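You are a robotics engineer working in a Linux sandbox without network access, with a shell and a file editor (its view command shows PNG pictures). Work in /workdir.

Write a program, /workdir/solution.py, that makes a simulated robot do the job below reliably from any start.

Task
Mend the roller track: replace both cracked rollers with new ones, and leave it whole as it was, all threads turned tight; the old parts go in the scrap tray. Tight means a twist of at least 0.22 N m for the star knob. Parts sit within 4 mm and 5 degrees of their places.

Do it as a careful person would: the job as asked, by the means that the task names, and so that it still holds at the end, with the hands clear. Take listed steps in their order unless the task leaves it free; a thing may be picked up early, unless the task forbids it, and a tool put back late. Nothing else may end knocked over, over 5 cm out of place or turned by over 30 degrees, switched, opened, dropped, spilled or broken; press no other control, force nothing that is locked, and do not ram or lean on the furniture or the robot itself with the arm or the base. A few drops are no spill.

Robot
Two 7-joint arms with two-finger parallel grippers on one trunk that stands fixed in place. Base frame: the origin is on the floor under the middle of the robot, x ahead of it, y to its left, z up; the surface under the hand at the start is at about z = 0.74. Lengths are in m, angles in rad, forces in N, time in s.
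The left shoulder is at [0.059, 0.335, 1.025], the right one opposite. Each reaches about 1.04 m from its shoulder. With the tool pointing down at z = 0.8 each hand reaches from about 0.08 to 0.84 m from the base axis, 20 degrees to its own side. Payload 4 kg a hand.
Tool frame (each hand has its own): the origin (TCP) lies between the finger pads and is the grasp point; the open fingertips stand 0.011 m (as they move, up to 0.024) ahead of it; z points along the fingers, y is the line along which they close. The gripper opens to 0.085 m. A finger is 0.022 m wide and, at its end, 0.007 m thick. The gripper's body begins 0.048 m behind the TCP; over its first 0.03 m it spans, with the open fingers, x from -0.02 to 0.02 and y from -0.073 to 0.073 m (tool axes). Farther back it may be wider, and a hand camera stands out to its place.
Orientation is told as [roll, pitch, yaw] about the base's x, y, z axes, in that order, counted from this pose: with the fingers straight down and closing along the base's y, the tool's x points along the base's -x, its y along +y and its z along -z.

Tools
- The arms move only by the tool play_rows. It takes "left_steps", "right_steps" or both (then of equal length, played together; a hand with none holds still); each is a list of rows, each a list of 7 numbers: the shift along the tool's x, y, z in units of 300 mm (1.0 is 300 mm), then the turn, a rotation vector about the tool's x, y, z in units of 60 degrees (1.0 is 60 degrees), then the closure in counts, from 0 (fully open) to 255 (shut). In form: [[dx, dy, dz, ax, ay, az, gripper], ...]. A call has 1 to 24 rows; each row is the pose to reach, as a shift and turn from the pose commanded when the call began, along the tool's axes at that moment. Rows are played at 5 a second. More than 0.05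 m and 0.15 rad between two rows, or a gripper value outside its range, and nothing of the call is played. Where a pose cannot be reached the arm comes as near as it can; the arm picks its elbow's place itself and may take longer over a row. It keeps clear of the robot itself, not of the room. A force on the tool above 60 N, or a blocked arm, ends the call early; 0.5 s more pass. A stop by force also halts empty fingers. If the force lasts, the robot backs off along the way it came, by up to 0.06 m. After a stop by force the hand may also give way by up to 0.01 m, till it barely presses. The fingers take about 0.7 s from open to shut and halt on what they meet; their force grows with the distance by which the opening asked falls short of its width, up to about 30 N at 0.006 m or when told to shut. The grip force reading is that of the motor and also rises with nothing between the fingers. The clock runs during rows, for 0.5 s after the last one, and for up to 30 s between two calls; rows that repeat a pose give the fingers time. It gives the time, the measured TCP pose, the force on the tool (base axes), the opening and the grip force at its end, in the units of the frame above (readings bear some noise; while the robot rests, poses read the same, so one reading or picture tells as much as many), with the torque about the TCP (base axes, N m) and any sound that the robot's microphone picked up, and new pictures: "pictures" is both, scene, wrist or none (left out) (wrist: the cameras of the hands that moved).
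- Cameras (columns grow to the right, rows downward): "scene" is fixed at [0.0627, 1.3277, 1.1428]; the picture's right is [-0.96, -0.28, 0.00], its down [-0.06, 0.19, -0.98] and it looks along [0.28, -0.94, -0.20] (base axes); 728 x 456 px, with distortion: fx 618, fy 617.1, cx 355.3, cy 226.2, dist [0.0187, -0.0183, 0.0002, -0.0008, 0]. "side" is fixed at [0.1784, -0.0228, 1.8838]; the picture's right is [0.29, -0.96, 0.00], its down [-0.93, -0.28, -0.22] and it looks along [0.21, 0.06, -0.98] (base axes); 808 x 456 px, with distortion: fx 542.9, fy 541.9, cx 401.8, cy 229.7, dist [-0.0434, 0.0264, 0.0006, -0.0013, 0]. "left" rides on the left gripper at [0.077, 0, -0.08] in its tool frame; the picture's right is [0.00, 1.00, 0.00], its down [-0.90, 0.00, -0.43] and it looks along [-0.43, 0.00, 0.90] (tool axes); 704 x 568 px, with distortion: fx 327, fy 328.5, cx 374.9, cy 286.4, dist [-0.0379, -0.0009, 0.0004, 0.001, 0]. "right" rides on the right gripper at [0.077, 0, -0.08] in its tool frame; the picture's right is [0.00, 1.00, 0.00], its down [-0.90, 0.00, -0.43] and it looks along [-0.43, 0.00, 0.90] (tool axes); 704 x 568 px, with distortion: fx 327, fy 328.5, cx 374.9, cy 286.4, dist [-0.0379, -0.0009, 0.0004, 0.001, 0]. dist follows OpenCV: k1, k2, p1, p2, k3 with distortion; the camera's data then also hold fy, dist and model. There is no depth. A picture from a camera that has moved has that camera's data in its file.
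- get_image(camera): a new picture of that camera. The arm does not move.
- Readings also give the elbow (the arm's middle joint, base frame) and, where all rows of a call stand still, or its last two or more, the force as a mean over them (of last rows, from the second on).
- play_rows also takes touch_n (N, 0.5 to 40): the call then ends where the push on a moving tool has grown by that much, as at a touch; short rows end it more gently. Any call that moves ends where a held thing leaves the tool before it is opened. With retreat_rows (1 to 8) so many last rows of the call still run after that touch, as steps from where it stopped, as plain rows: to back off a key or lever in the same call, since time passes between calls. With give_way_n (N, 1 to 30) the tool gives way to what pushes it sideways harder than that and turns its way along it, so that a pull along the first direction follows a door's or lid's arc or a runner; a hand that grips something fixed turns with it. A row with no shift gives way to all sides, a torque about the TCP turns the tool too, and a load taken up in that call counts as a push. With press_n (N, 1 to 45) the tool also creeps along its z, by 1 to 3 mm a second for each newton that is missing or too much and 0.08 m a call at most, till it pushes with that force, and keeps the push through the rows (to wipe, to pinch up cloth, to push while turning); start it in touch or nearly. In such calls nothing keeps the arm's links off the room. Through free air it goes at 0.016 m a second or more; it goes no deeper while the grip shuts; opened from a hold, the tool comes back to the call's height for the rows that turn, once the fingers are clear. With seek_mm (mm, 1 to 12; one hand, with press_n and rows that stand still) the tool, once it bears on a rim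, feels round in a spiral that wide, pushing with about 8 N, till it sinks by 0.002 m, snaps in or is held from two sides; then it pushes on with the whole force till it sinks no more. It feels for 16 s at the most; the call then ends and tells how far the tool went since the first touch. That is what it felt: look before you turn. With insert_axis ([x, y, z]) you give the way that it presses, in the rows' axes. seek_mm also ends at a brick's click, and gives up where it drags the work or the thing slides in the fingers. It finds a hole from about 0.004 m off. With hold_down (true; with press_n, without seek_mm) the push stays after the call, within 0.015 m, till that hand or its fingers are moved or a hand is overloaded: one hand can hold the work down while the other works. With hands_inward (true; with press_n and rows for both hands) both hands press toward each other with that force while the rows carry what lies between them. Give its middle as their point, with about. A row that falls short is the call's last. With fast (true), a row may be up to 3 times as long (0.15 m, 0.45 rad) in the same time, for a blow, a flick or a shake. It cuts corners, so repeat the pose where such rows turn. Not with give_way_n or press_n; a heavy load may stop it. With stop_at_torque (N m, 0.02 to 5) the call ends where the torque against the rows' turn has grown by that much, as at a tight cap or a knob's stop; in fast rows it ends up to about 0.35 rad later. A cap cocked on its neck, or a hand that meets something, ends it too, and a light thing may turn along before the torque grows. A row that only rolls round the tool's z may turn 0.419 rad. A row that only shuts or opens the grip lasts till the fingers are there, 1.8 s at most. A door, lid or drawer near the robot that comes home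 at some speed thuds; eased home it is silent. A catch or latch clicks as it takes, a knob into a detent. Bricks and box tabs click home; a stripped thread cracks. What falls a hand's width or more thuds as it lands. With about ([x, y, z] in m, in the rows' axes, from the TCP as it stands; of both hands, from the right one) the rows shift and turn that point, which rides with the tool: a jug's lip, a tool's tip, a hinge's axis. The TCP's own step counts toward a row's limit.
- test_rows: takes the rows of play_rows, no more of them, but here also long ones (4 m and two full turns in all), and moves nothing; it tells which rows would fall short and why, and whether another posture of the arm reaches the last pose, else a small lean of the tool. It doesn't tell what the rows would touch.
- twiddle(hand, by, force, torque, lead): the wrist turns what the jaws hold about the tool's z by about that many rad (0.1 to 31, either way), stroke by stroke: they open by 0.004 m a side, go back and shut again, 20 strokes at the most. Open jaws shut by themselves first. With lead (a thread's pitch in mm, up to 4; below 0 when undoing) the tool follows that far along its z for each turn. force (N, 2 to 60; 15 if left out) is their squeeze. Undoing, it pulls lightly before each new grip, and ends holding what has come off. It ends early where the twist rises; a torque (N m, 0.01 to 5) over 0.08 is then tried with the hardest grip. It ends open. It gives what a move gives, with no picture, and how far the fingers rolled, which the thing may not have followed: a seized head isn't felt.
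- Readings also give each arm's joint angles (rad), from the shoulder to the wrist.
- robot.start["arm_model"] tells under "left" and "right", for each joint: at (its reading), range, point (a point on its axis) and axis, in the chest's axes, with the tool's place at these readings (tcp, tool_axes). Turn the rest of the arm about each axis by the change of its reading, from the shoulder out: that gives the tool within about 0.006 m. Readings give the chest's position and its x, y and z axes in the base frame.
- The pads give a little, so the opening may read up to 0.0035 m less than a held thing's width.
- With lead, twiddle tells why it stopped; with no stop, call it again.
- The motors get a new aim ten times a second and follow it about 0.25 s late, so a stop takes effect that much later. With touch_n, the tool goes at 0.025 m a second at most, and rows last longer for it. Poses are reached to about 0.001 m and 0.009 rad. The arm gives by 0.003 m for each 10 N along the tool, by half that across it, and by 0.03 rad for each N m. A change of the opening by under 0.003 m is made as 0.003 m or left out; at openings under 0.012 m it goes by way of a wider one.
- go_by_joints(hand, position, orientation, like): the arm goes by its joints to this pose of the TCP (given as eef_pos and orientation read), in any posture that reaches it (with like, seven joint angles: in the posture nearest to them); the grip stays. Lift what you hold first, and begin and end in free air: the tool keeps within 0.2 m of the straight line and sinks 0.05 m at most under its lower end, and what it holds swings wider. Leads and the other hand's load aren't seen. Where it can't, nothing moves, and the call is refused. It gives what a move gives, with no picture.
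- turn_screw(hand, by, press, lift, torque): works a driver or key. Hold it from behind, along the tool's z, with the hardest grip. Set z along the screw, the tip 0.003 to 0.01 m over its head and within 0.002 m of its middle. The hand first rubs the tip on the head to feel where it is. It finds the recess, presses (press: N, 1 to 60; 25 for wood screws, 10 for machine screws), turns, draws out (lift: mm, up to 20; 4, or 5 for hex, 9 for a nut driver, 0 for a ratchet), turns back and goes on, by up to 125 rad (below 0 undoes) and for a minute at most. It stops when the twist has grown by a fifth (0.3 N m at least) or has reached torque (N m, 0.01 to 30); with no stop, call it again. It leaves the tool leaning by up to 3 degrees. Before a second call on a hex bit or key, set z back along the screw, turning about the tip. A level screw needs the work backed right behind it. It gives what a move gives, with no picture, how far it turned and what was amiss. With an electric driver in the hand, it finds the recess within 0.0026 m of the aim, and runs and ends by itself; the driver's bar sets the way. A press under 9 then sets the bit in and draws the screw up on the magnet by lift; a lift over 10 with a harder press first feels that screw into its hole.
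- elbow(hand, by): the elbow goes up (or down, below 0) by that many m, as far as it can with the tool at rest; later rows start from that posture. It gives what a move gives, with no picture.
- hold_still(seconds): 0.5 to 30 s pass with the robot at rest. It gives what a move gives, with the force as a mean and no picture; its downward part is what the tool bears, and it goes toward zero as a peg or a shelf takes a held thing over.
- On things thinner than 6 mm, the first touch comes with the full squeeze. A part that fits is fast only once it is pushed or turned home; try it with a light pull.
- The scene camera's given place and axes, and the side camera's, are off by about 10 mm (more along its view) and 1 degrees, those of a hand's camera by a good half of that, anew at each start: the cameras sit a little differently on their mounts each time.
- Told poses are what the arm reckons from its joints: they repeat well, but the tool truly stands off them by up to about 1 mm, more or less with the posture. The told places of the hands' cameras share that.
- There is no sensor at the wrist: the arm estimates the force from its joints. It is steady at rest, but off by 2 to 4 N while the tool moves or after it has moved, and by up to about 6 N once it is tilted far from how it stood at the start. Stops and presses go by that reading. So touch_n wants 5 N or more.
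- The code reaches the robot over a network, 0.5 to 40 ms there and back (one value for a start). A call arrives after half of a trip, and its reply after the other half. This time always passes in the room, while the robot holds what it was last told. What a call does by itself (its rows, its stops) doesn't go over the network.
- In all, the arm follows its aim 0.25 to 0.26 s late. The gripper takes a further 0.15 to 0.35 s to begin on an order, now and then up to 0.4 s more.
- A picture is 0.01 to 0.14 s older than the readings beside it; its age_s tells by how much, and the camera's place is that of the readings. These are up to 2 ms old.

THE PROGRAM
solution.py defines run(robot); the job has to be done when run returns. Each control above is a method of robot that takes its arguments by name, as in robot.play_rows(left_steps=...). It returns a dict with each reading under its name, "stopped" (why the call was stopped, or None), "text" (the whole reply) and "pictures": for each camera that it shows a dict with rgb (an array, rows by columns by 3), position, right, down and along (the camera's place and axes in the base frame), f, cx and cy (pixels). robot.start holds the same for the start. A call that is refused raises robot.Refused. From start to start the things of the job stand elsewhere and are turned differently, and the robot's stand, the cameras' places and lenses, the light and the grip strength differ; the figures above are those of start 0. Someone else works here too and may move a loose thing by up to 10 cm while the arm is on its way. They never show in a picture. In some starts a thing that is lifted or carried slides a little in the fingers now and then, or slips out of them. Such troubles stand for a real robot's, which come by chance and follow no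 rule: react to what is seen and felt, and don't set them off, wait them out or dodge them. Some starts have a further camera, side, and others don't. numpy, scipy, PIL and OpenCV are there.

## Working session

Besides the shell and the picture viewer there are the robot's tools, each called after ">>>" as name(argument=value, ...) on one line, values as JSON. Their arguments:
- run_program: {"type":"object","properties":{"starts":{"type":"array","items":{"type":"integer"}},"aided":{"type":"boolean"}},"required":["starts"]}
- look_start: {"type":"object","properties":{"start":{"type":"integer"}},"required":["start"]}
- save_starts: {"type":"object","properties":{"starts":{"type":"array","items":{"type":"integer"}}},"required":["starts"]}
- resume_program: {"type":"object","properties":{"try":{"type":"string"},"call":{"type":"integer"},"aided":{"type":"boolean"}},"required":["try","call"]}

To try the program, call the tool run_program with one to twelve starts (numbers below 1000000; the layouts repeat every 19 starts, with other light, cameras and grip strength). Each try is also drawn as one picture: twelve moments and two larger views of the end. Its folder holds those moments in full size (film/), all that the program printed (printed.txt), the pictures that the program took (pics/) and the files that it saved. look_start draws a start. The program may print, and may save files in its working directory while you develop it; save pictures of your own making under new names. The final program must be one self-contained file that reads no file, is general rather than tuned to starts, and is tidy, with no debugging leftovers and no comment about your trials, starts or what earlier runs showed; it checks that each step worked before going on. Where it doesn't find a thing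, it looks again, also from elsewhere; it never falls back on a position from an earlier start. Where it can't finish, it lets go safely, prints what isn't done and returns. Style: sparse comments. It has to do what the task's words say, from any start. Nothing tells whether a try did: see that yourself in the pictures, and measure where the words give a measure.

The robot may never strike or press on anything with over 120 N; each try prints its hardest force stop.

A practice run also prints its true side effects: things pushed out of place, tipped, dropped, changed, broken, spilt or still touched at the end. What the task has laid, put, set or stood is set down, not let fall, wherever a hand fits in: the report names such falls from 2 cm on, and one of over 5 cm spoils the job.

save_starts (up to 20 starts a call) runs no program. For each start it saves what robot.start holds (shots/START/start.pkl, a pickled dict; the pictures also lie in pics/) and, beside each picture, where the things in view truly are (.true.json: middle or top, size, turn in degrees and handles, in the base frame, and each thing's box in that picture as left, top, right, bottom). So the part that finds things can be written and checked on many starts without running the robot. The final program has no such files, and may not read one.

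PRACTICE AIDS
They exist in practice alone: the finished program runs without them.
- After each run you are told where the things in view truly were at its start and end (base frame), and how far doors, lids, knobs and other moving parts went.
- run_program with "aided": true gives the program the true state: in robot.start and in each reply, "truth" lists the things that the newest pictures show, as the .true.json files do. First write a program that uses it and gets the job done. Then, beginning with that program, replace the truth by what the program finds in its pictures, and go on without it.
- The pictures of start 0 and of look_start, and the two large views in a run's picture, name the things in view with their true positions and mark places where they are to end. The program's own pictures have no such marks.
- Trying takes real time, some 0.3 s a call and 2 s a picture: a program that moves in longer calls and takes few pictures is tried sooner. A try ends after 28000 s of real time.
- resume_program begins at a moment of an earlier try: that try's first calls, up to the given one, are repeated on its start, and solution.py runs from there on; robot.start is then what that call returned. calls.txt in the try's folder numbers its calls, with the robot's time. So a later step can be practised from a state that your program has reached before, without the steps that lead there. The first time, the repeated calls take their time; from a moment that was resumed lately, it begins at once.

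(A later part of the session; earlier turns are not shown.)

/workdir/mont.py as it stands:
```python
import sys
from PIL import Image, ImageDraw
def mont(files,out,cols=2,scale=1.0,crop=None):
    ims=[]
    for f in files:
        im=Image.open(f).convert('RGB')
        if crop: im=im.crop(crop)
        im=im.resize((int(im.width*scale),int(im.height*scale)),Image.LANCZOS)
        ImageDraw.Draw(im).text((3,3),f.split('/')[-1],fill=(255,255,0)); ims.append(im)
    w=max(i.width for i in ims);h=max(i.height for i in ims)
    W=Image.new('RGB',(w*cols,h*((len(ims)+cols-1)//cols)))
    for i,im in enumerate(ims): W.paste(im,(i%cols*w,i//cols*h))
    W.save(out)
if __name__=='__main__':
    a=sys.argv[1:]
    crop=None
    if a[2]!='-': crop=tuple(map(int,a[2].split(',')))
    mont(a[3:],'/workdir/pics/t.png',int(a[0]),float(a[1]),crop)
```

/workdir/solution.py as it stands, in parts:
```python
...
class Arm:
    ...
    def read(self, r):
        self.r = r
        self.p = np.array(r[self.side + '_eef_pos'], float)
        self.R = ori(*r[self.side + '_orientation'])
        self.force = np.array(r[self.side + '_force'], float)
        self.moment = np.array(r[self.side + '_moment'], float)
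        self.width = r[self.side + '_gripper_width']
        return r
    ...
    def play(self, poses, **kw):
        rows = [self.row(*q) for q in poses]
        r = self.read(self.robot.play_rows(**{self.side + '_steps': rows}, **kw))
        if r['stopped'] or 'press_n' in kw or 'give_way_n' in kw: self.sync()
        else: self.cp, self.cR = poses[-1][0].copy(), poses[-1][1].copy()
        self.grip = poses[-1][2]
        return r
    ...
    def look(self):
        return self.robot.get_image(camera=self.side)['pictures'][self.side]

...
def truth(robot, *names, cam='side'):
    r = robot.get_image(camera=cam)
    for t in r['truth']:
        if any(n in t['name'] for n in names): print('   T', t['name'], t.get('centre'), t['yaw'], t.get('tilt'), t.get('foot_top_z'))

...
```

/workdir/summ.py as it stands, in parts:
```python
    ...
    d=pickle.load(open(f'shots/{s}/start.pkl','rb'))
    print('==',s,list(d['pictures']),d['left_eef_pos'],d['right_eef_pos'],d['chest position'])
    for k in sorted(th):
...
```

```bash
cd /workdir; cat > lib0.py <<'E'
import numpy as np, cv2, pickle
from scipy.spatial.transform import Rotation as Rot

R0 = np.diag([-1.0, 1.0, -1.0])
Z = np.array([0.0, 0.0, 1.0])

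def rot(v):
    return Rot.from_rotvec(v).as_matrix()

def rotvec(R):
    return Rot.from_matrix(R).as_rotvec()

def wrap(a, period=2 * np.pi):
    return (a + period / 2) % period - period / 2

def ori(roll=0.0, pitch=0.0, yaw=0.0):
    return Rot.from_euler('xyz', [roll, pitch, yaw]).as_matrix() @ R0

def split(R):
    """Tool orientation as (lean rotation vector, yaw)."""
    axis = np.cross(-Z, R[:, 2])
    s = np.linalg.norm(axis)
    lean = axis / s * np.arctan2(s, -R[2, 2]) if s > 1e-9 else np.zeros(3)
    F = rot(-lean) @ R @ R0
    return lean, np.arctan2(F[1, 0], F[0, 0])

def join(lean, yaw):
    return rot(lean) @ rot(yaw * Z) @ R0

class Arm:
    def __init__(self, robot, side, model):
        self.robot, self.side = robot, side
        self.sign = 1 if side == 'left' else -1
        self.chest = np.array(robot.start['chest position'])
        m = model[side]
        self.at, self.limits = np.array(m['at']), np.array(m['range'])
        self.points, self.axes = np.array(m['point']) + self.chest, np.array(m['axis'])
        self.axes /= np.linalg.norm(self.axes, axis=1)[:, None]
        self.tcp0, self.R0 = np.array(m['tcp']) + self.chest, Rot.from_matrix(np.array(m['tool_axes']).T).as_matrix()
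        self.shoulder = np.array([*self.points[0, :2], self.points[1, 2]])
        self.grip = 0
        self.read(robot.start); self.sync()
    def read(self, r):
        self.r = r
        self.p = np.array(r[self.side + '_eef_pos'], float)
        self.R = ori(*r[self.side + '_orientation'])
        self.force = np.array(r.get(self.side + '_mean force', r[self.side + '_force']), float)
        self.moment = np.array(r[self.side + '_moment'], float)
        self.width = r[self.side + '_gripper_width']
        self.q = np.array(r[self.side + '_joint angles'])
        return r
    def sync(self):
        self.cp, self.cR = self.p.copy(), self.R.copy()
    def fk(self, q):
        R, t, pts, axs = np.eye(3), np.zeros(3), [], []
        for a, p, d in zip(self.axes, self.points, q - self.at):
            pts.append(R @ p + t); axs.append(R @ a)
            J = rot(a * d)
            R, t = R @ J, R @ (p - J @ p) + t
        return R @ self.tcp0 + t, R @ self.R0, np.array(pts), np.array(axs)
    def ik(self, p, R, q, swing=-0.5):
        q = q.copy()
        for _ in range(60):
            tp, tR, pts, axs = self.fk(q)
            J = np.vstack([np.cross(axs, tp - pts).T, axs.T, np.eye(7)[2] * 0.2])
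            e = np.r_[p - tp, rotvec(R @ tR.T), 0.2 * (swing - q[2])]
            if np.abs(e).max() < 1e-4: break
            d = J.T @ np.linalg.solve(J @ J.T + 1e-4 * np.eye(7), e)
            q += d * min(1, 0.3 / np.abs(d).max())
        q[6] = wrap(q[6])
        return q, np.abs(e[:6]).max()
    def azimuth(self, p):
        return np.arctan2(p[1] - self.shoulder[1], p[0] - self.shoulder[0])
    def row(self, p, R, g):
        d = self.cR.T @ (p - self.cp) / 0.3
        a = rotvec(self.cR.T @ R) / np.radians(60)
        return [*map(float, d), *map(float, a), float(g)]
    def play(self, poses, **kw):
        rows = [self.row(*q) for q in poses]
        r = self.read(self.robot.play_rows(**{self.side + '_steps': rows}, **kw))
        self.short = 'out of reach' in r['text']
        if r['stopped'] or self.short or 'press_n' in kw or 'give_way_n' in kw: self.sync()
        else: self.cp, self.cR = poses[-1][0].copy(), poses[-1][1].copy()
        self.grip = poses[-1][2]
        return r
    def move(self, p=None, R=None, g=None, step=0.04, turn=0.14, hold=0, free=True, **kw):
        p = self.cp if p is None else np.array(p, float)
        R = self.cR if R is None else R
        g = self.grip if g is None else g
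        if free: self.sync()
        p0 = self.cp.copy()
        (l0, y0), (l1, y1) = split(self.cR), split(R)
        dy = wrap(y1 - y0)
        j7 = self.q[6] + self.sign * (self.azimuth(p) - self.azimuth(p0) - dy)
        if abs(j7) > np.pi and abs(dy) > 0.3: dy += self.sign * 2 * np.pi * np.sign(j7)
        n = int(max(1, np.ceil(np.linalg.norm(p - p0) / step), np.ceil(np.hypot(dy, np.linalg.norm(l1 - l0)) / turn)))
        poses = [(p0 + (p - p0) * t, join(l0 + (l1 - l0) * t, y0 + dy * t), g) for t in np.arange(1, n + 1) / n]
        poses += [poses[-1]] * hold
        while poses:
            r = self.play(poses[:20], **kw); poses = poses[20:]
            if r['stopped'] or self.short: break
        if self.short: print('SHORT', [l for l in r['text'].split('\n') if 'reach' in l])
        return r
    def jump(self, p, R, swing=-0.5):
        q, err = self.ik(np.array(p, float), R, np.array([0.0, 0.5, -0.5, 1.5, 0.3, 1.2, 0.0]), swing)
        r = self.read(self.robot.go_by_joints(hand=self.side, position=[float(v) for v in p], orientation=[float(v) for v in Rot.from_matrix(R @ R0).as_euler('xyz')], like=[float(v) for v in q]))
        print('jump', q.round(2), err, self.q, self.p - p)
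        self.sync()
        return r
    def look(self):
        return self.robot.get_image(camera=self.side)['pictures'][self.side]

def brief(r, side, tag=''):
    keep = [l.replace(side + '_', '') for l in r['text'].split('\n') if not l.startswith(('right_' if side == 'left' else 'left_', 'chest')) and 'elbow' not in l and 'allow a turn' not in l]
    print(tag, ' | '.join(keep))

def truth(robot, *names, cam='side'):
    r = robot.get_image(camera=cam)
    for t in r['truth']:
        if any(n in t['name'] for n in names): print('   T', t['name'], t.get('centre'), t['yaw'], t.get('tilt'), t.get('foot_top_z'))

def arms(robot):
    model = robot.start.get('arm_model') or pickle.load(open('/workdir/shots/0/start.pkl', 'rb'))['arm_model']
    return Arm(robot, 'left', model), Arm(robot, 'right', model)
E
cat > ex3.py <<'E'

def run(robot):
    print('arm_model' in robot.start)
    L, Rr = arms(robot)
    L.grip = 255
    brief(L.move([0.345, -0.02, 0.92], step=0.01), 'left', 'lift')
    L.move(R=ori(yaw=-np.pi / 2 - 0.5))
    L.look()
    brief(L.jump([0.28, 0.10, 0.95], ori(yaw=np.pi / 2)), 'left', 'jump')
    L.move([0.27, 0.19, 0.92])
    L.move([0.27, 0.19, 0.79])
    brief(L.move([0.27, 0.19, 0.76], touch_n=6, step=0.005), 'left', 'down')
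    L.look()
    L.move(g=60, hold=1)
    L.move(L.cp + [0, 0, 0.06]); L.look()
    truth(robot, 'knob', cam='left')
    L.move(L.cp + [0, 0, 0.08]); L.look()
    L.move([0.345, -0.02, 0.90], ori(yaw=np.pi / 2), g=120, hold=1); L.look()
    brief(L.move([0.345, -0.02, 0.8185], hold=1), 'left', 'at rail')
    brief(L.move(g=255, hold=2), 'left', 'grip'); L.look()
    for z in (0.822, 0.826, 0.835, 0.85, 0.87, 0.90):
        brief(L.move([0.345, -0.02, z], step=0.005, hold=2), 'left', 'up')
    L.look(); truth(robot, 'rail', cam='scene')
    L.move([0.26, -0.05, 0.90]); L.look()
    L.move([0.26, -0.05, 0.78])
    brief(L.move([0.26, -0.05, 0.76], touch_n=6, step=0.005), 'left', 'down'); L.look()
    L.move(g=120, hold=1)
    L.move(L.cp + [0, 0, 0.14]); L.look()
    truth(robot, 'rail', cam='left')
    L.move([0.345, 0.06, 0.84], g=0, hold=1); L.look()
    L.move([0.345, 0.13, 0.83], g=0, hold=1); L.look()
    L.move([0.345, 0.06, 0.9])
    L.move([0.40, 0.06, 0.85], ori(), hold=1); L.look()
    L.move([0.33, 0.06, 0.85], ori(), hold=1); L.look()
    L.move([0.33, 0.03, 0.86], ori(pitch=-0.6), hold=1); L.look()
    L.move([0.5, 0.1, 1.2], ori(pitch=0.3), hold=1); L.look()
E
cat lib0.py ex3.py > solution.py
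```

```text
(no output)
```

>>> resume_program(try="runs/003_start0", call=14, aided=true)

```text
start 0: the program ran to its end; ended at 279 s after 49 calls; force stops 0; side effects: none; picture: runs/005_start0/film.png
truly, at the start (base frame, m): roller middle [0.445, 0.11, 0.782], turned -90.0 degrees; roller middle [0.462, 0.444, 0.758], turned 135.0 degrees; roller middle [0.445, 0.006, 0.782], turned -90.0 degrees; roller middle [0.445, -0.046, 0.782], turned -90.0 degrees; roller middle [0.426, 0.294, 0.766], turned -115.0 degrees; roller middle [0.445, -0.15, 0.782], turned -90.0 degrees; guide rail middle [0.345, -0.02, 0.805], turned -90.0 degrees; guide rail middle [0.545, -0.02, 0.805], turned -90.0 degrees; star knob middle [0.345, -0.02, 0.832], turned -90.0 degrees; star knob middle [0.545, -0.02, 0.832], turned -90.0 degrees; cracked roller middle [0.445, 0.058, 0.782], turned -90.0 degrees; cracked roller middle [0.445, -0.098, 0.782], turned -90.0 degrees; track scrap top [0.445, -0.33, 0.744], turned -90.0 degrees; scrap tray middle [0.445, -0.33, 0.757], turned -90.0 degrees; roller cradle middle [0.44, 0.323, 0.756], turned -115.0 degrees
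truly, at the end (base frame, m): roller middle [0.445, 0.11, 0.782], turned -90.0 degrees; roller middle [0.462, 0.444, 0.758], turned 135.0 degrees; roller middle [0.445, 0.006, 0.782], turned -90.0 degrees; roller middle [0.445, -0.046, 0.782], turned -90.0 degrees; roller middle [0.426, 0.294, 0.766], turned -115.0 degrees; roller middle [0.445, -0.15, 0.782], turned -90.0 degrees; guide rail middle [0.261, -0.05, 0.753], turned -90.0 degrees; guide rail middle [0.545, -0.02, 0.805], turned -90.0 degrees; star knob middle [0.27, 0.19, 0.754], turned -180.0 degrees; star knob middle [0.545, -0.02, 0.832], turned -90.0 degrees; cracked roller middle [0.445, 0.058, 0.782], turned -90.0 degrees; cracked roller middle [0.445, -0.098, 0.782], turned -90.0 degrees; track scrap top [0.445, -0.33, 0.744], turned -90.0 degrees; scrap tray middle [0.445, -0.33, 0.757], turned -90.0 degrees
| force: [-0.4, 0.8, -2.2] | mean force: [-0.32, 0.9, -2.01] | moment: [-0.11, -0.05, -0.01] | gripper_width: 0.0211 | grasp_force: 29.8 | joint angles: [0.639, 0.658, -0.37, 1.792, 0.328, 0.754, 0.386]
up time_s: 251.9 | eef_pos: [0.3452, -0.0201, 0.8266] | orientation: [0.002, -0.002, 1.569] | force: [-1.1, -0.2, -2.3] | mean force: [-0.67, 0.03, -2.47] | moment: [0.14, -0.08, 0.12] | gripper_width: 0.0211 | grasp_force: 29.5 | joint angles: [0.634, 0.651, -0.375, 1.784, 0.325, 0.771, 0.396]
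up time_s: 253.2 | eef_pos: [0.3454, -0.0205, 0.8343] | orientation: [0.002, -0.002, 1.567] | force: [-1.2, -0.6, -3.2] | mean force: [-1.56, -0.67, -3.24] | moment: [0.12, -0.27, 0.03] | gripper_width: 0.0207 | grasp_force: 30.1 | joint angles: [0.628, 0.639, -0.384, 1.777, 0.318, 0.789, 0.405]
up time_s: 254.9 | eef_pos: [0.345, -0.0188, 0.8501] | orientation: [-0.002, 0.007, 1.574] | force: [-0.7, -1.1, -3.0] | mean force: [-0.87, -0.95, -3.15] | moment: [0.24, -0.04, 0.05] | gripper_width: 0.0207 | grasp_force: 29.9 | joint angles: [0.614, 0.606, -0.396, 1.775, 0.302, 0.815, 0.412]
up time_s: 256.6 | eef_pos: [0.3449, -0.0206, 0.8707] | orientation: [0.002, -0.001, 1.574] | force: [1.1, 0.0, -2.3] | mean force: [0.86, -0.07, -2.31] | moment: [0.06, 0.16, -0.02] | gripper_width: 0.0207 | grasp_force: 29.5 | joint angles: [0.613, 0.579, -0.408, 1.738, 0.284, 0.885, 0.424]
up time_s: 258.8 | eef_pos: [0.3448, -0.0201, 0.8994] | orientation: [0.0, -0.002, 1.566] | force: [-1.4, -0.9, -4.5] | mean force: [-1.54, -0.77, -4.46] | moment: [0.13, -0.09, -0.13] | gripper_width: 0.0207 | grasp_force: 29.7 | joint angles: [0.597, 0.536, -0.429, 1.702, 0.262, 0.962, 0.452]
   T guide rail [0.345, -0.02, 0.886] -90.0 0 [0.873, 0.899]
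   T guide rail [0.545, -0.02, 0.805] -90.0 0 [0.792, 0.818]
down time_s: 262.6 | eef_pos: [0.2605, -0.0494, 0.7664] | orientation: [-0.002, 0.0, 1.569] | force: [0.0, -0.8, 0.1] | moment: [0.27, 0.05, 0.14] | gripper_width: 0.0211 | grasp_force: 30.0 | joint angles: [0.867, 0.73, -0.316, 1.906, 0.4, 0.567, 0.126] | stopped in row 4 (left hand): the force on the tool changed by as much as was asked; the commanded pose now lies on the row's line, as far along as the tool got
   T guide rail [0.261, -0.05, 0.753] -90.0 0 [0.74, 0.766]
   T guide rail [0.545, -0.02, 0.805] -90.0 0 [0.792, 0.818]
SHORT ['left hand out of reach, approached as far as the arm can: row 9 (row 9: joint 6 at its end (1 is at the shoulder); short by 0.004 m and 0.017 rad)']
```

```bash
cd /workdir; d=$(ls -d runs/* | tail -1); cut -c1-400 $d/printed.txt; ls $d/pics | grep png | xargs
```

```text
True
lift time_s: 227.0 | eef_pos: [0.345, -0.0198, 0.9203] | orientation: [-0.002, -0.005, -0.304] | force: [-0.8, -0.7, -2.5] | moment: [0.05, -0.09, 0.02] | gripper_width: 0.0407 | grasp_force: 29.3 | joint angles: [1.653, 0.785, 1.337, 1.719, -0.798, 1.297, -2.979]
jump [ 0.37  0.18 -0.5   2.03  0.11  0.96  0.65] 3.333960243176257e-05 [ 0.4    0.175 -0.459  2.028  0.093  0.956  0.66 ] [ 0.0005 -0.0001 -0.0002]
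jump time_s: 237.0 | eef_pos: [0.2805, 0.0999, 0.9498] | orientation: [0.002, 0.002, 1.575] | force: [-0.3, -1.6, -0.4] | moment: [0.27, -0.07, -0.02] | gripper_width: 0.0407 | grasp_force: 29.6 | joint angles: [0.4, 0.175, -0.459, 2.028, 0.093, 0.956, 0.66]
down time_s: 241.3 | eef_pos: [0.2699, 0.1904, 0.7724] | orientation: [0.003, -0.004, 1.576] | force: [0.0, -0.9, -0.2] | moment: [0.24, -0.03, 0.04] | gripper_width: 0.0407 | grasp_force: 29.8 | joint angles: [0.487, 0.515, -0.126, 2.473, 0.37, 0.173, 0.604] | stopped in row 6 (left hand): the force on the tool changed by as much as was asked; the commanded pose now lies on the row's line, as far
   T star knob [0.27, 0.19, 0.754] -180.0 0 [0.74, 0.769]
   T star knob [0.545, -0.02, 0.832] -90.0 0 [0.818, 0.847]
at rail time_s: 248.1 | eef_pos: [0.3457, -0.0195, 0.8185] | orientation: [0.0, 0.0, 1.569] | force: [-0.6, -0.1, 0.0] | moment: [0.0, -0.05, 0.03] | gripper_width: 0.0451 | grasp_force: 0.1 | joint angles: [0.637, 0.663, -0.368, 1.794, 0.333, 0.747, 0.391]
grip time_s: 249.7 | eef_pos: [0.3448, -0.0198, 0.8187] | orientation: [0.0, 0.0, 1.574] | force: [-0.9, 0.0, 0.7] | mean force: [-0.72, 0.29, 0.55] | moment: [0.02, -0.1, 0.06] | gripper_width: 0.0211 | grasp_force: 29.6 | joint angles: [0.641, 0.663, -0.367, 1.796, 0.332, 0.745, 0.384]
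up time_s: 250.8 | eef_pos: [0.3445, -0.0201, 0.8217] | orientation: [0.0, 0.0, 1.576] | force: [-0.4, 0.8, -2.2] | mean force: [-0.32, 0.9, -2.01] | moment: [-0.11, -0.05, -0.01] | gripper_width: 0.0211 | grasp_force: 29.8 | joint angles: [0.639, 0.658, -0.37, 1.792, 0.328, 0.754, 0.386]
up time_s: 251.9 | eef_pos: [0.3452, -0.0201, 0.8266] | orientation: [0.002, -0.002, 1.569] | force: [-1.1, -0.2, -2.3] | mean force: [-0.67, 0.03, -2.47] | moment: [0.14, -0.08, 0.12] | gripper_width: 0.0211 | grasp_force: 29.5 | joint angles: [0.634, 0.651, -0.375, 1.784, 0.325, 0.771, 0.396]
up time_s: 253.2 | eef_pos: [0.3454, -0.0205, 0.8343] | orientation: [0.002, -0.002, 1.567] | force: [-1.2, -0.6, -3.2] | mean force: [-1.56, -0.67, -3.24] | moment: [0.12, -0.27, 0.03] | gripper_width: 0.0207 | grasp_force: 30.1 | joint angles: [0.628, 0.639, -0.384, 1.777, 0.318, 0.789, 0.405]
up time_s: 254.9 | eef_pos: [0.345, -0.0188, 0.8501] | orientation: [-0.002, 0.007, 1.574] | force: [-0.7, -1.1, -3.0] | mean force: [-0.87, -0.95, -3.15] | moment: [0.24, -0.04, 0.05] | gripper_width: 0.0207 | grasp_force: 29.9 | joint angles: [0.614, 0.606, -0.396, 1.775, 0.302, 0.815, 0.412]
up time_s: 256.6 | eef_pos: [0.3449, -0.0206, 0.8707] | orientation: [0.002, -0.001, 1.574] | force: [1.1, 0.0, -2.3] | mean force: [0.86, -0.07, -2.31] | moment: [0.06, 0.16, -0.02] | gripper_width: 0.0207 | grasp_force: 29.5 | joint angles: [0.613, 0.579, -0.408, 1.738, 0.284, 0.885, 0.424]
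up time_s: 258.8 | eef_pos: [0.3448, -0.0201, 0.8994] | orientation: [0.0, -0.002, 1.566] | force: [-1.4, -0.9, -4.5] | mean force: [-1.54, -0.77, -4.46] | moment: [0.13, -0.09, -0.13] | gripper_width: 0.0207 | grasp_force: 29.7 | joint angles: [0.597, 0.536, -0.429, 1.702, 0.262, 0.962, 0.452]
   T guide rail [0.345, -0.02, 0.886] -90.0 0 [0.873, 0.899]
   T guide rail [0.545, -0.02, 0.805] -90.0 0 [0.792, 0.818]
down time_s: 262.6 | eef_pos: [0.2605, -0.0494, 0.7664] | orientation: [-0.002, 0.0, 1.569] | force: [0.0, -0.8, 0.1] | moment: [0.27, 0.05, 0.14] | gripper_width: 0.0211 | grasp_force: 30.0 | joint angles: [0.867, 0.73, -0.316, 1.906, 0.4, 0.567, 0.126] | stopped in row 4 (left hand): the force on the tool changed by as much as was asked; the commanded pose now lies on the row's line, as far alon
   T guide rail [0.261, -0.05, 0.753] -90.0 0 [0.74, 0.766]
   T guide rail [0.545, -0.02, 0.805] -90.0 0 [0.792, 0.818]
SHORT ['left hand out of reach, approached as far as the arm can: row 9 (row 9: joint 6 at its end (1 is at the shoulder); short by 0.004 m and 0.017 rad)']
021_left.png 024_left.png 030_left.png 033_left.png 034_left.png 036_left.png 038_left.png 041_left.png 049_left.png 050_scene.png 052_left.png 055_left.png 058_left.png 059_left.png 061_left.png 063_left.png 067_left.png 069_left.png 071_left.png 073_left.png
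```

```bash
cd /workdir; python3 mont.py 2 1 - runs/005_start0/pics/{030,033,041,049}_left.png; cp pics/t.png pics/t1.png; python3 mont.py 2 1 - runs/005_start0/pics/{061,063,069,071}_left.png
```

```text
(no output)
```

View /workdir/pics/t1.png

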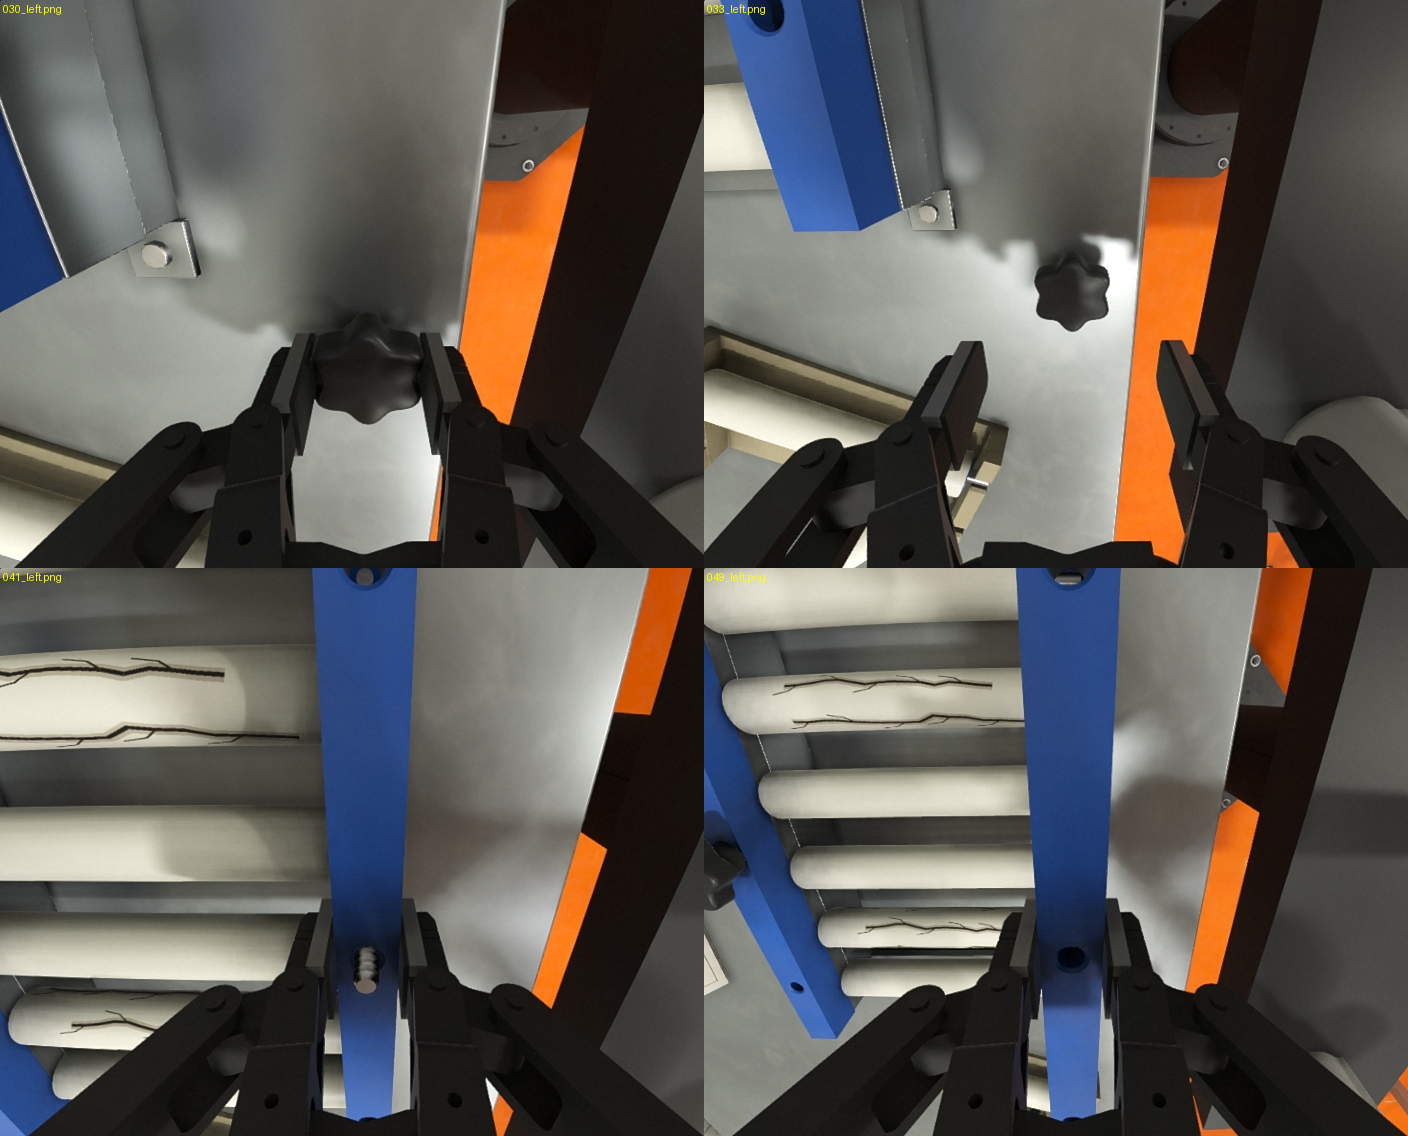

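View /workdir/pics/t.png

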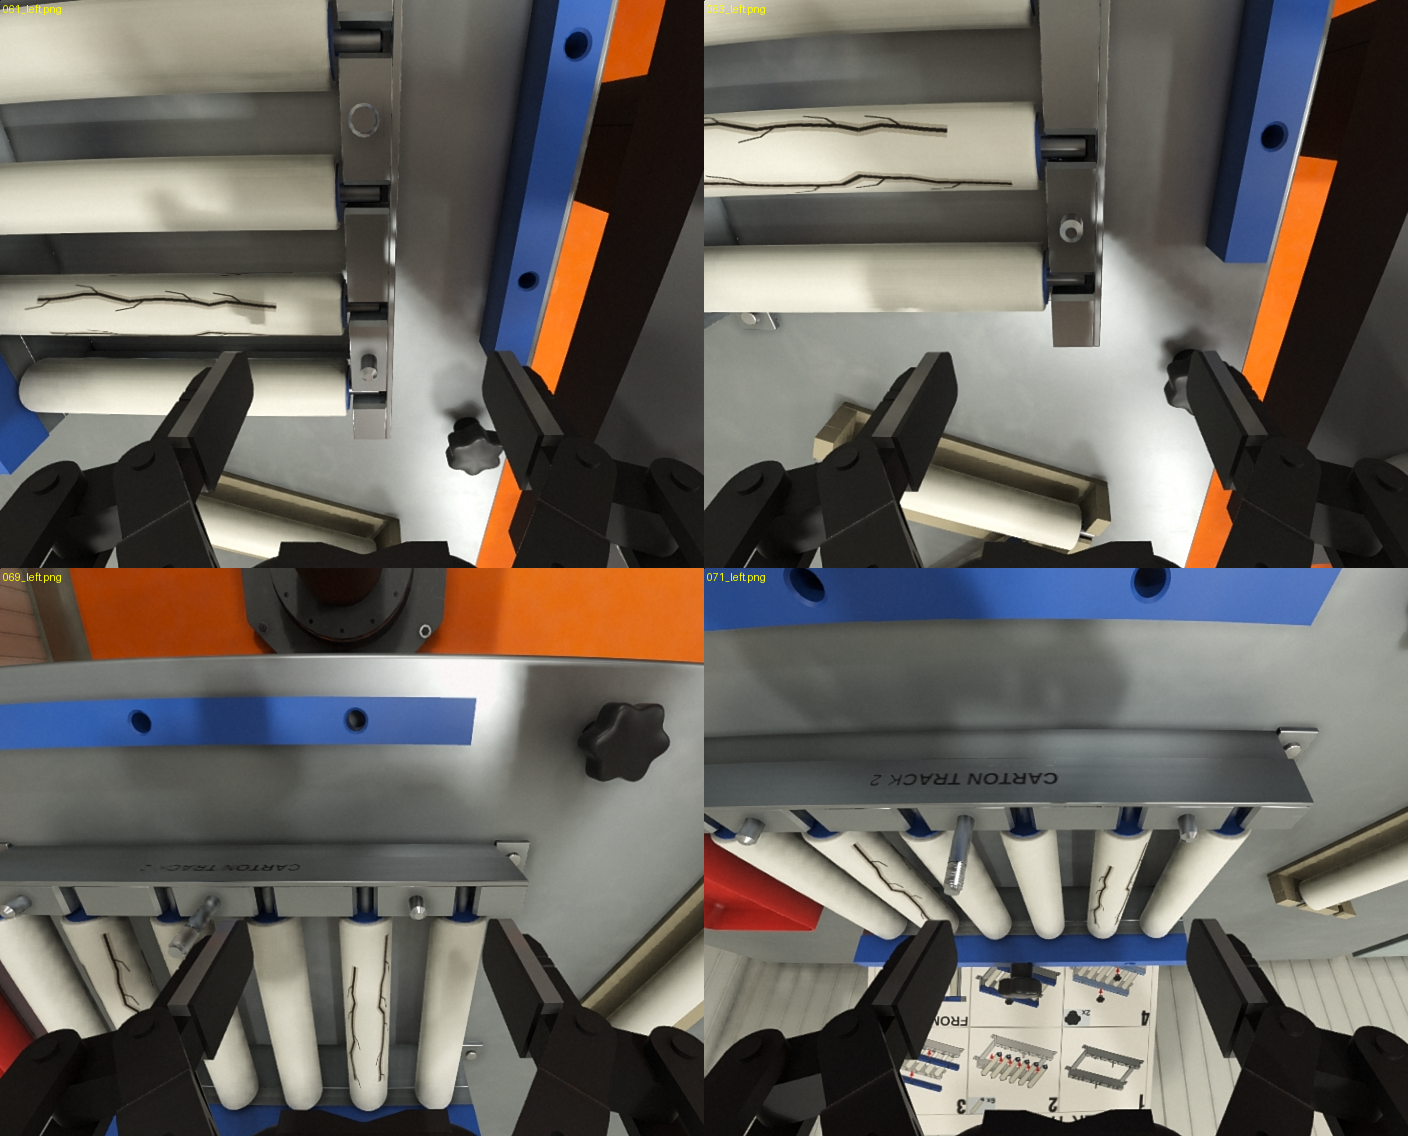

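```bash
cd /workdir; cat > vis0.py <<'E'
import numpy as np, cv2, json, pickle, glob
from PIL import Image
def loadpic(f):
    d=json.load(open(f[:-4]+'.json'))
    d={k:(np.array(v) if isinstance(v,list) else v) for k,v in d.items()}
    d['rgb']=np.array(Image.open(f).convert('RGB')); return d
def project(pic,P):
    P=np.asarray(P,float)
    Rm=np.array([pic['right'],pic['down'],pic['along']])
    c=(P-pic['position'])@Rm.T
    z=np.maximum(c[...,2],1e-3)
    x,y=c[...,0]/z,c[...,1]/z
    k1,k2,p1,p2,k3=pic['dist']
    r2=np.minimum(x*x+y*y,4)
    g=1+r2*(k1+r2*(k2+r2*k3))
    return np.stack([pic['f']*(x*g+2*p1*x*y+p2*(r2+2*x*x))+pic['cx'],pic['fy']*(y*g+p1*(r2+2*y*y)+2*p2*x*y)+pic['cy']],-1)
def ortho(pic,x0,x1,y0,y1,z,res):
    X,Y=np.meshgrid(np.arange(x1,x0,-res),np.arange(y1,y0,-res),indexing='ij')
    uv=project(pic,np.stack([X,Y,np.full_like(X,z)],-1)).astype(np.float32)
    return cv2.remap(pic['rgb'],uv[...,0],uv[...,1],cv2.INTER_CUBIC)
def things(s):
    th={}
    for f in glob.glob(f'/workdir/shots/{s}/pics/*.true.json'):
        for t in json.load(open(f))['things']:
            th[(t['name'],tuple(t.get('centre',t.get('top'))))]=t
    return list(th.values())
def trackc(s):
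    return np.mean([t['centre'] for t in things(s) if t['name']=='guide rail'],0)[:2]
E
python3 -c "
from vis0 import *
ims=[]
for s in [0,3,5,6,8,14,16,17]:
    c=trackc(s)
    im=ortho(loadpic(f'shots/{s}/pics/000_side.png'),c[0]-.35,c[0]+.55,c[1]-.9,c[1]+.9,0.74,0.0026)
    for x in np.arange(-.3,.55,.1):
        r=int((.55-x)/.0026); im[r,::4]=(255,255,0) if abs(x)>.01 else (255,0,0)
    for y in np.arange(-.8,.9,.1):
        r=int((.9-y)/.0026); im[::4,r]=(255,255,0) if abs(y)>.01 else (255,0,0)
    ims.append(im[:346,:692])
Image.fromarray(np.vstack([np.hstack(ims[i:i+2]) for i in range(0,8,2)])).save('pics/t.png')
"
```

```text
(no output)
```

View /workdir/pics/t.png

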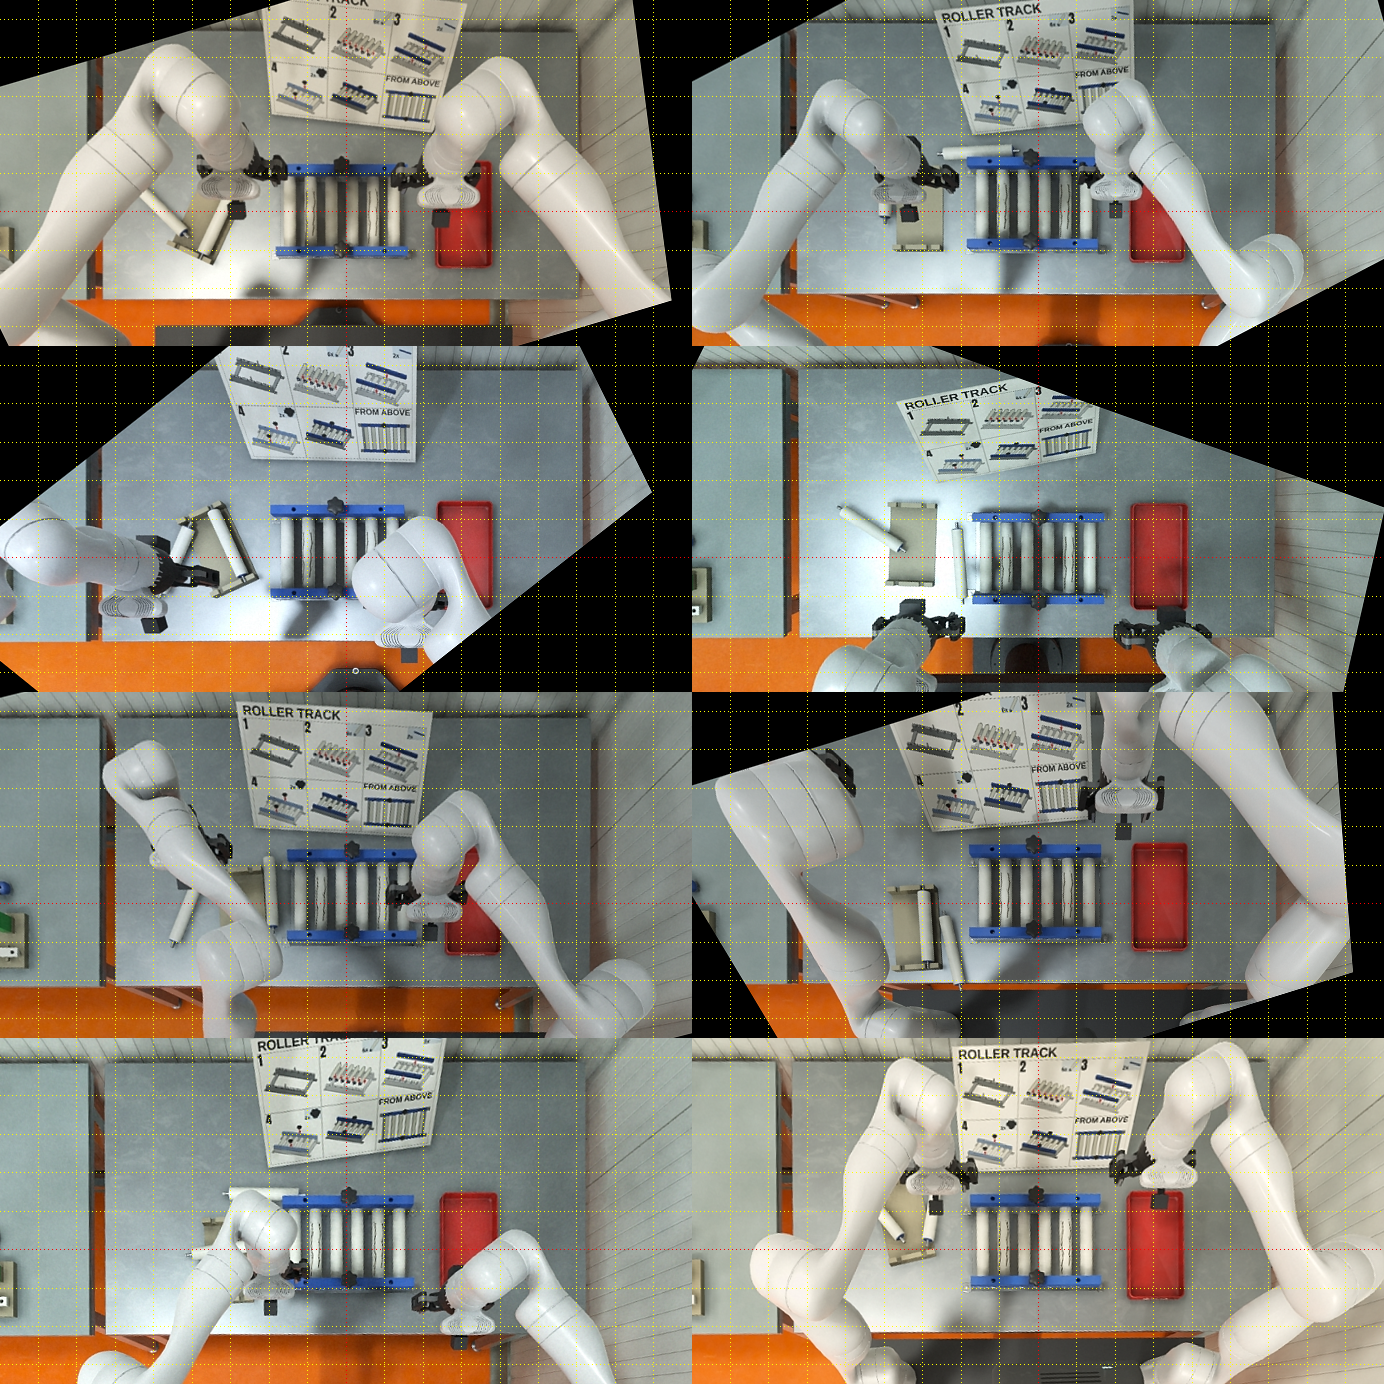

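```bash
cd /workdir; cat > ex4.py <<'E'

def run(robot):
    L, A = arms(robot)
    L.move([0.40, 0.40, 1.08])
    K = np.array([0.345, -0.02, 0.846])
    y0 = np.pi
    A.jump([0.345, -0.10, 1.0], ori(yaw=y0))
    A.move(K + [0, 0, 0.05], g=80)
    A.move(K)
    for d in (0, 10, 20, 30, 40, 50, 60):
        A.move(K, ori(yaw=y0 + np.radians(d)), g=80, hold=1)
        A.move(g=255, hold=2, free=False)
        print(d, A.width, A.moment, A.force, (A.p - K).round(4), round(split(A.R)[1] - wrap(y0 + np.radians(d)), 3))
        A.move(g=80, hold=1, free=False)
    truth(robot, 'knob', cam='right')
    A.move(K, ori(yaw=y0), g=80, hold=1)
    A.move(g=255, hold=2, free=False)
    for d in list(np.arange(0.02, 0.3, 0.02)) + [0.4, 0.5, 0.6, 0.5, 0.4] + list(np.arange(0.3, -0.13, -0.02)):
        A.move(K, ori(yaw=y0 + d), hold=2, free=False)
        print(round(d, 3), round(wrap(split(A.R)[1] - y0), 3), A.width, A.moment, A.force)
    truth(robot, 'knob', cam='right')
E
cat lib0.py ex4.py > solution.py
```

```text
(no output)
```

>>> run_program(starts=[0], aided=true)

```text
start 0: the program ran to its end; ended at 94 s after 70 calls; force stops 0; side effects: track knob is still touched; picture: runs/006_start0/film.png
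truly, at the start (base frame, m): roller middle [0.445, 0.11, 0.782], turned -90.0 degrees; roller middle [0.462, 0.444, 0.758], turned 135.0 degrees; roller middle [0.445, 0.006, 0.782], turned -90.0 degrees; roller middle [0.445, -0.046, 0.782], turned -90.0 degrees; roller middle [0.426, 0.294, 0.766], turned -115.0 degrees; roller middle [0.445, -0.15, 0.782], turned -90.0 degrees; guide rail middle [0.345, -0.02, 0.805], turned -90.0 degrees; guide rail middle [0.545, -0.02, 0.805], turned -90.0 degrees; star knob middle [0.345, -0.02, 0.832], turned -90.0 degrees; star knob middle [0.545, -0.02, 0.832], turned -90.0 degrees; cracked roller middle [0.445, 0.058, 0.782], turned -90.0 degrees; cracked roller middle [0.445, -0.098, 0.782], turned -90.0 degrees; track scrap top [0.445, -0.33, 0.744], turned -90.0 degrees; scrap tray middle [0.445, -0.33, 0.757], turned -90.0 degrees; roller cradle middle [0.44, 0.323, 0.756], turned -115.0 degrees
truly, at the end (base frame, m): roller middle [0.445, 0.11, 0.782], turned -90.0 degrees; roller middle [0.462, 0.444, 0.758], turned 135.0 degrees; roller middle [0.445, 0.006, 0.782], turned -90.0 degrees; roller middle [0.445, -0.046, 0.782], turned -90.0 degrees; roller middle [0.426, 0.294, 0.766], turned -115.0 degrees; roller middle [0.445, -0.15, 0.782], turned -90.0 degrees; guide rail middle [0.345, -0.02, 0.805], turned -90.0 degrees; guide rail middle [0.545, -0.02, 0.805], turned -90.0 degrees; star knob middle [0.345, -0.02, 0.832], turned -96.0 degrees; star knob middle [0.545, -0.02, 0.832], turned -90.0 degrees; cracked roller middle [0.445, 0.058, 0.782], turned -90.0 degrees; cracked roller middle [0.445, -0.098, 0.782], turned -90.0 degrees; track scrap top [0.445, -0.33, 0.744], turned -90.0 degrees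; scrap tray middle [0.445, -0.33, 0.757], turned -90.0 degrees; roller cradle middle [0.44, 0.323, 0.756], turned -115.0 degrees; leaflet middle [0.782, -0.059, 0.873], turned -96.0 degrees
ob [0.545, -0.02, 0.832] -90.0 0 [0.818, 0.847]
0.02 0.015 0.0407 [-0.04 -0.15 -0.12] [-0.48  0.71 -0.01]
0.04 0.037 0.0407 [-0.09 -0.1  -0.23] [-0.67  0.6   0.53]
0.06 0.053 0.0407 [-0.23 -0.15 -0.23] [-0.83  1.26  0.05]
0.08 0.075 0.0407 [-0.16 -0.13 -0.25] [-0.98  0.58  0.5 ]
0.1 0.098 0.0407 [-0.16 -0.09 -0.25] [-0.67  0.48  0.75]
0.12 0.114 0.0407 [-0.16 -0.24 -0.21] [-0.92  0.58  1.05]
0.14 0.137 0.0407 [-0.18 -0.16 -0.25] [-0.69  0.49  1.28]
0.16 0.156 0.0407 [-0.27 -0.12 -0.25] [-0.82  1.04  0.96]
0.18 0.175 0.0407 [-0.17 -0.08 -0.24] [-0.25  1.36  0.78]
0.2 0.198 0.0407 [-0.07 -0.1  -0.24] [-0.26  1.03  0.83]
0.22 0.215 0.0407 [-0.05 -0.04 -0.24] [0.13 0.87 0.51]
0.24 0.238 0.0407 [ 0.02  0.   -0.17] [-0.03  1.16  0.75]
0.26 0.259 0.0407 [-0.17  0.03 -0.06] [0.24 1.15 0.65]
0.28 0.277 0.0407 [-0.13  0.01 -0.1 ] [0.07 0.72 0.16]
0.4 0.4 0.0407 [-0.22 -0.1  -0.08] [-0.44  0.72 -0.12]
0.5 0.498 0.0407 [-0.22  0.13 -0.1 ] [ 0.81  0.6  -0.59]
0.6 0.597 0.0407 [-0.05  0.12 -0.25] [1.24 0.03 1.08]
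0.5 0.5 0.0407 [-0.01  0.16 -0.1 ] [ 1.13 -0.75  0.41]
0.4 0.398 0.0407 [-0.22 -0.01 -0.15] [ 0.35  0.09 -0.22]
0.3 0.297 0.0407 [-0.14  0.28 -0.15] [ 1.07  0.17 -0.31]
0.28 0.281 0.0407 [-0.06  0.15 -0.11] [ 1.17  0.02 -0.51]
0.26 0.259 0.0407 [-0.05  0.11 -0.07] [ 1.2   0.48 -0.14]
0.24 0.241 0.0407 [ 0.06  0.18 -0.05] [0.71 0.19 0.3 ]
0.22 0.219 0.0407 [-0.09  0.09 -0.05] [0.38 0.45 0.54]
0.2 0.203 0.0407 [-0.12  0.13 -0.07] [0.49 0.19 0.26]
0.18 0.181 0.0407 [-0.07  0.11 -0.03] [0.8  0.04 0.41]
0.16 0.158 0.0407 [-0.03  0.18 -0.02] [ 1.1  -0.29  0.28]
0.14 0.142 0.0407 [-0.07  0.13 -0.18] [ 0.72  0.19 -0.02]
0.12 0.119 0.0407 [ 0.    0.06 -0.18] [ 0.67  0.02 -0.26]
0.1 0.104 0.0407 [ 0.01  0.06 -0.24] [ 0.93 -0.1   0.17]
0.08 0.081 0.0407 [ 0.02  0.16 -0.18] [ 0.9  -0.17  0.38]
0.06 0.058 0.0407 [-0.1   0.1  -0.25] [0.72 0.22 0.06]
0.04 0.043 0.0407 [-0.13  0.04 -0.13] [0.84 0.33 0.24]
0.02 0.02 0.0407 [-0.16 -0.06 -0.17] [ 0.98 -0.05  0.32]
-0.0 -0.004 0.0407 [ 0.04  0.07 -0.28] [0.73 0.15 1.08]
-0.02 -0.021 0.0407 [ 0.16 -0.1  -0.11] [1.59 0.43 1.22]
-0.04 -0.039 0.0407 [ 0.52  0.09 -0.28] [1.03 0.13 1.42]
-0.06 -0.06 0.0407 [ 0.09  0.35 -0.38] [0.51 0.12 0.5 ]
-0.08 -0.081 0.0407 [-0.3  -0.17  0.01] [-0.17 -0.06  2.05]
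-0.1 -0.098 0.0407 [-0.63 -0.12 -0.23] [-0.34 -0.38  1.81]
-0.12 -0.119 0.0407 [ 0.42  0.09 -0.19] [ 0.75 -0.4   0.97]
   T star knob [0.345, -0.02, 0.832] -96.0 0 [0.818, 0.847]
   T star knob [0.545, -0.02, 0.832] -90.0 0 [0.818, 0.847]
```

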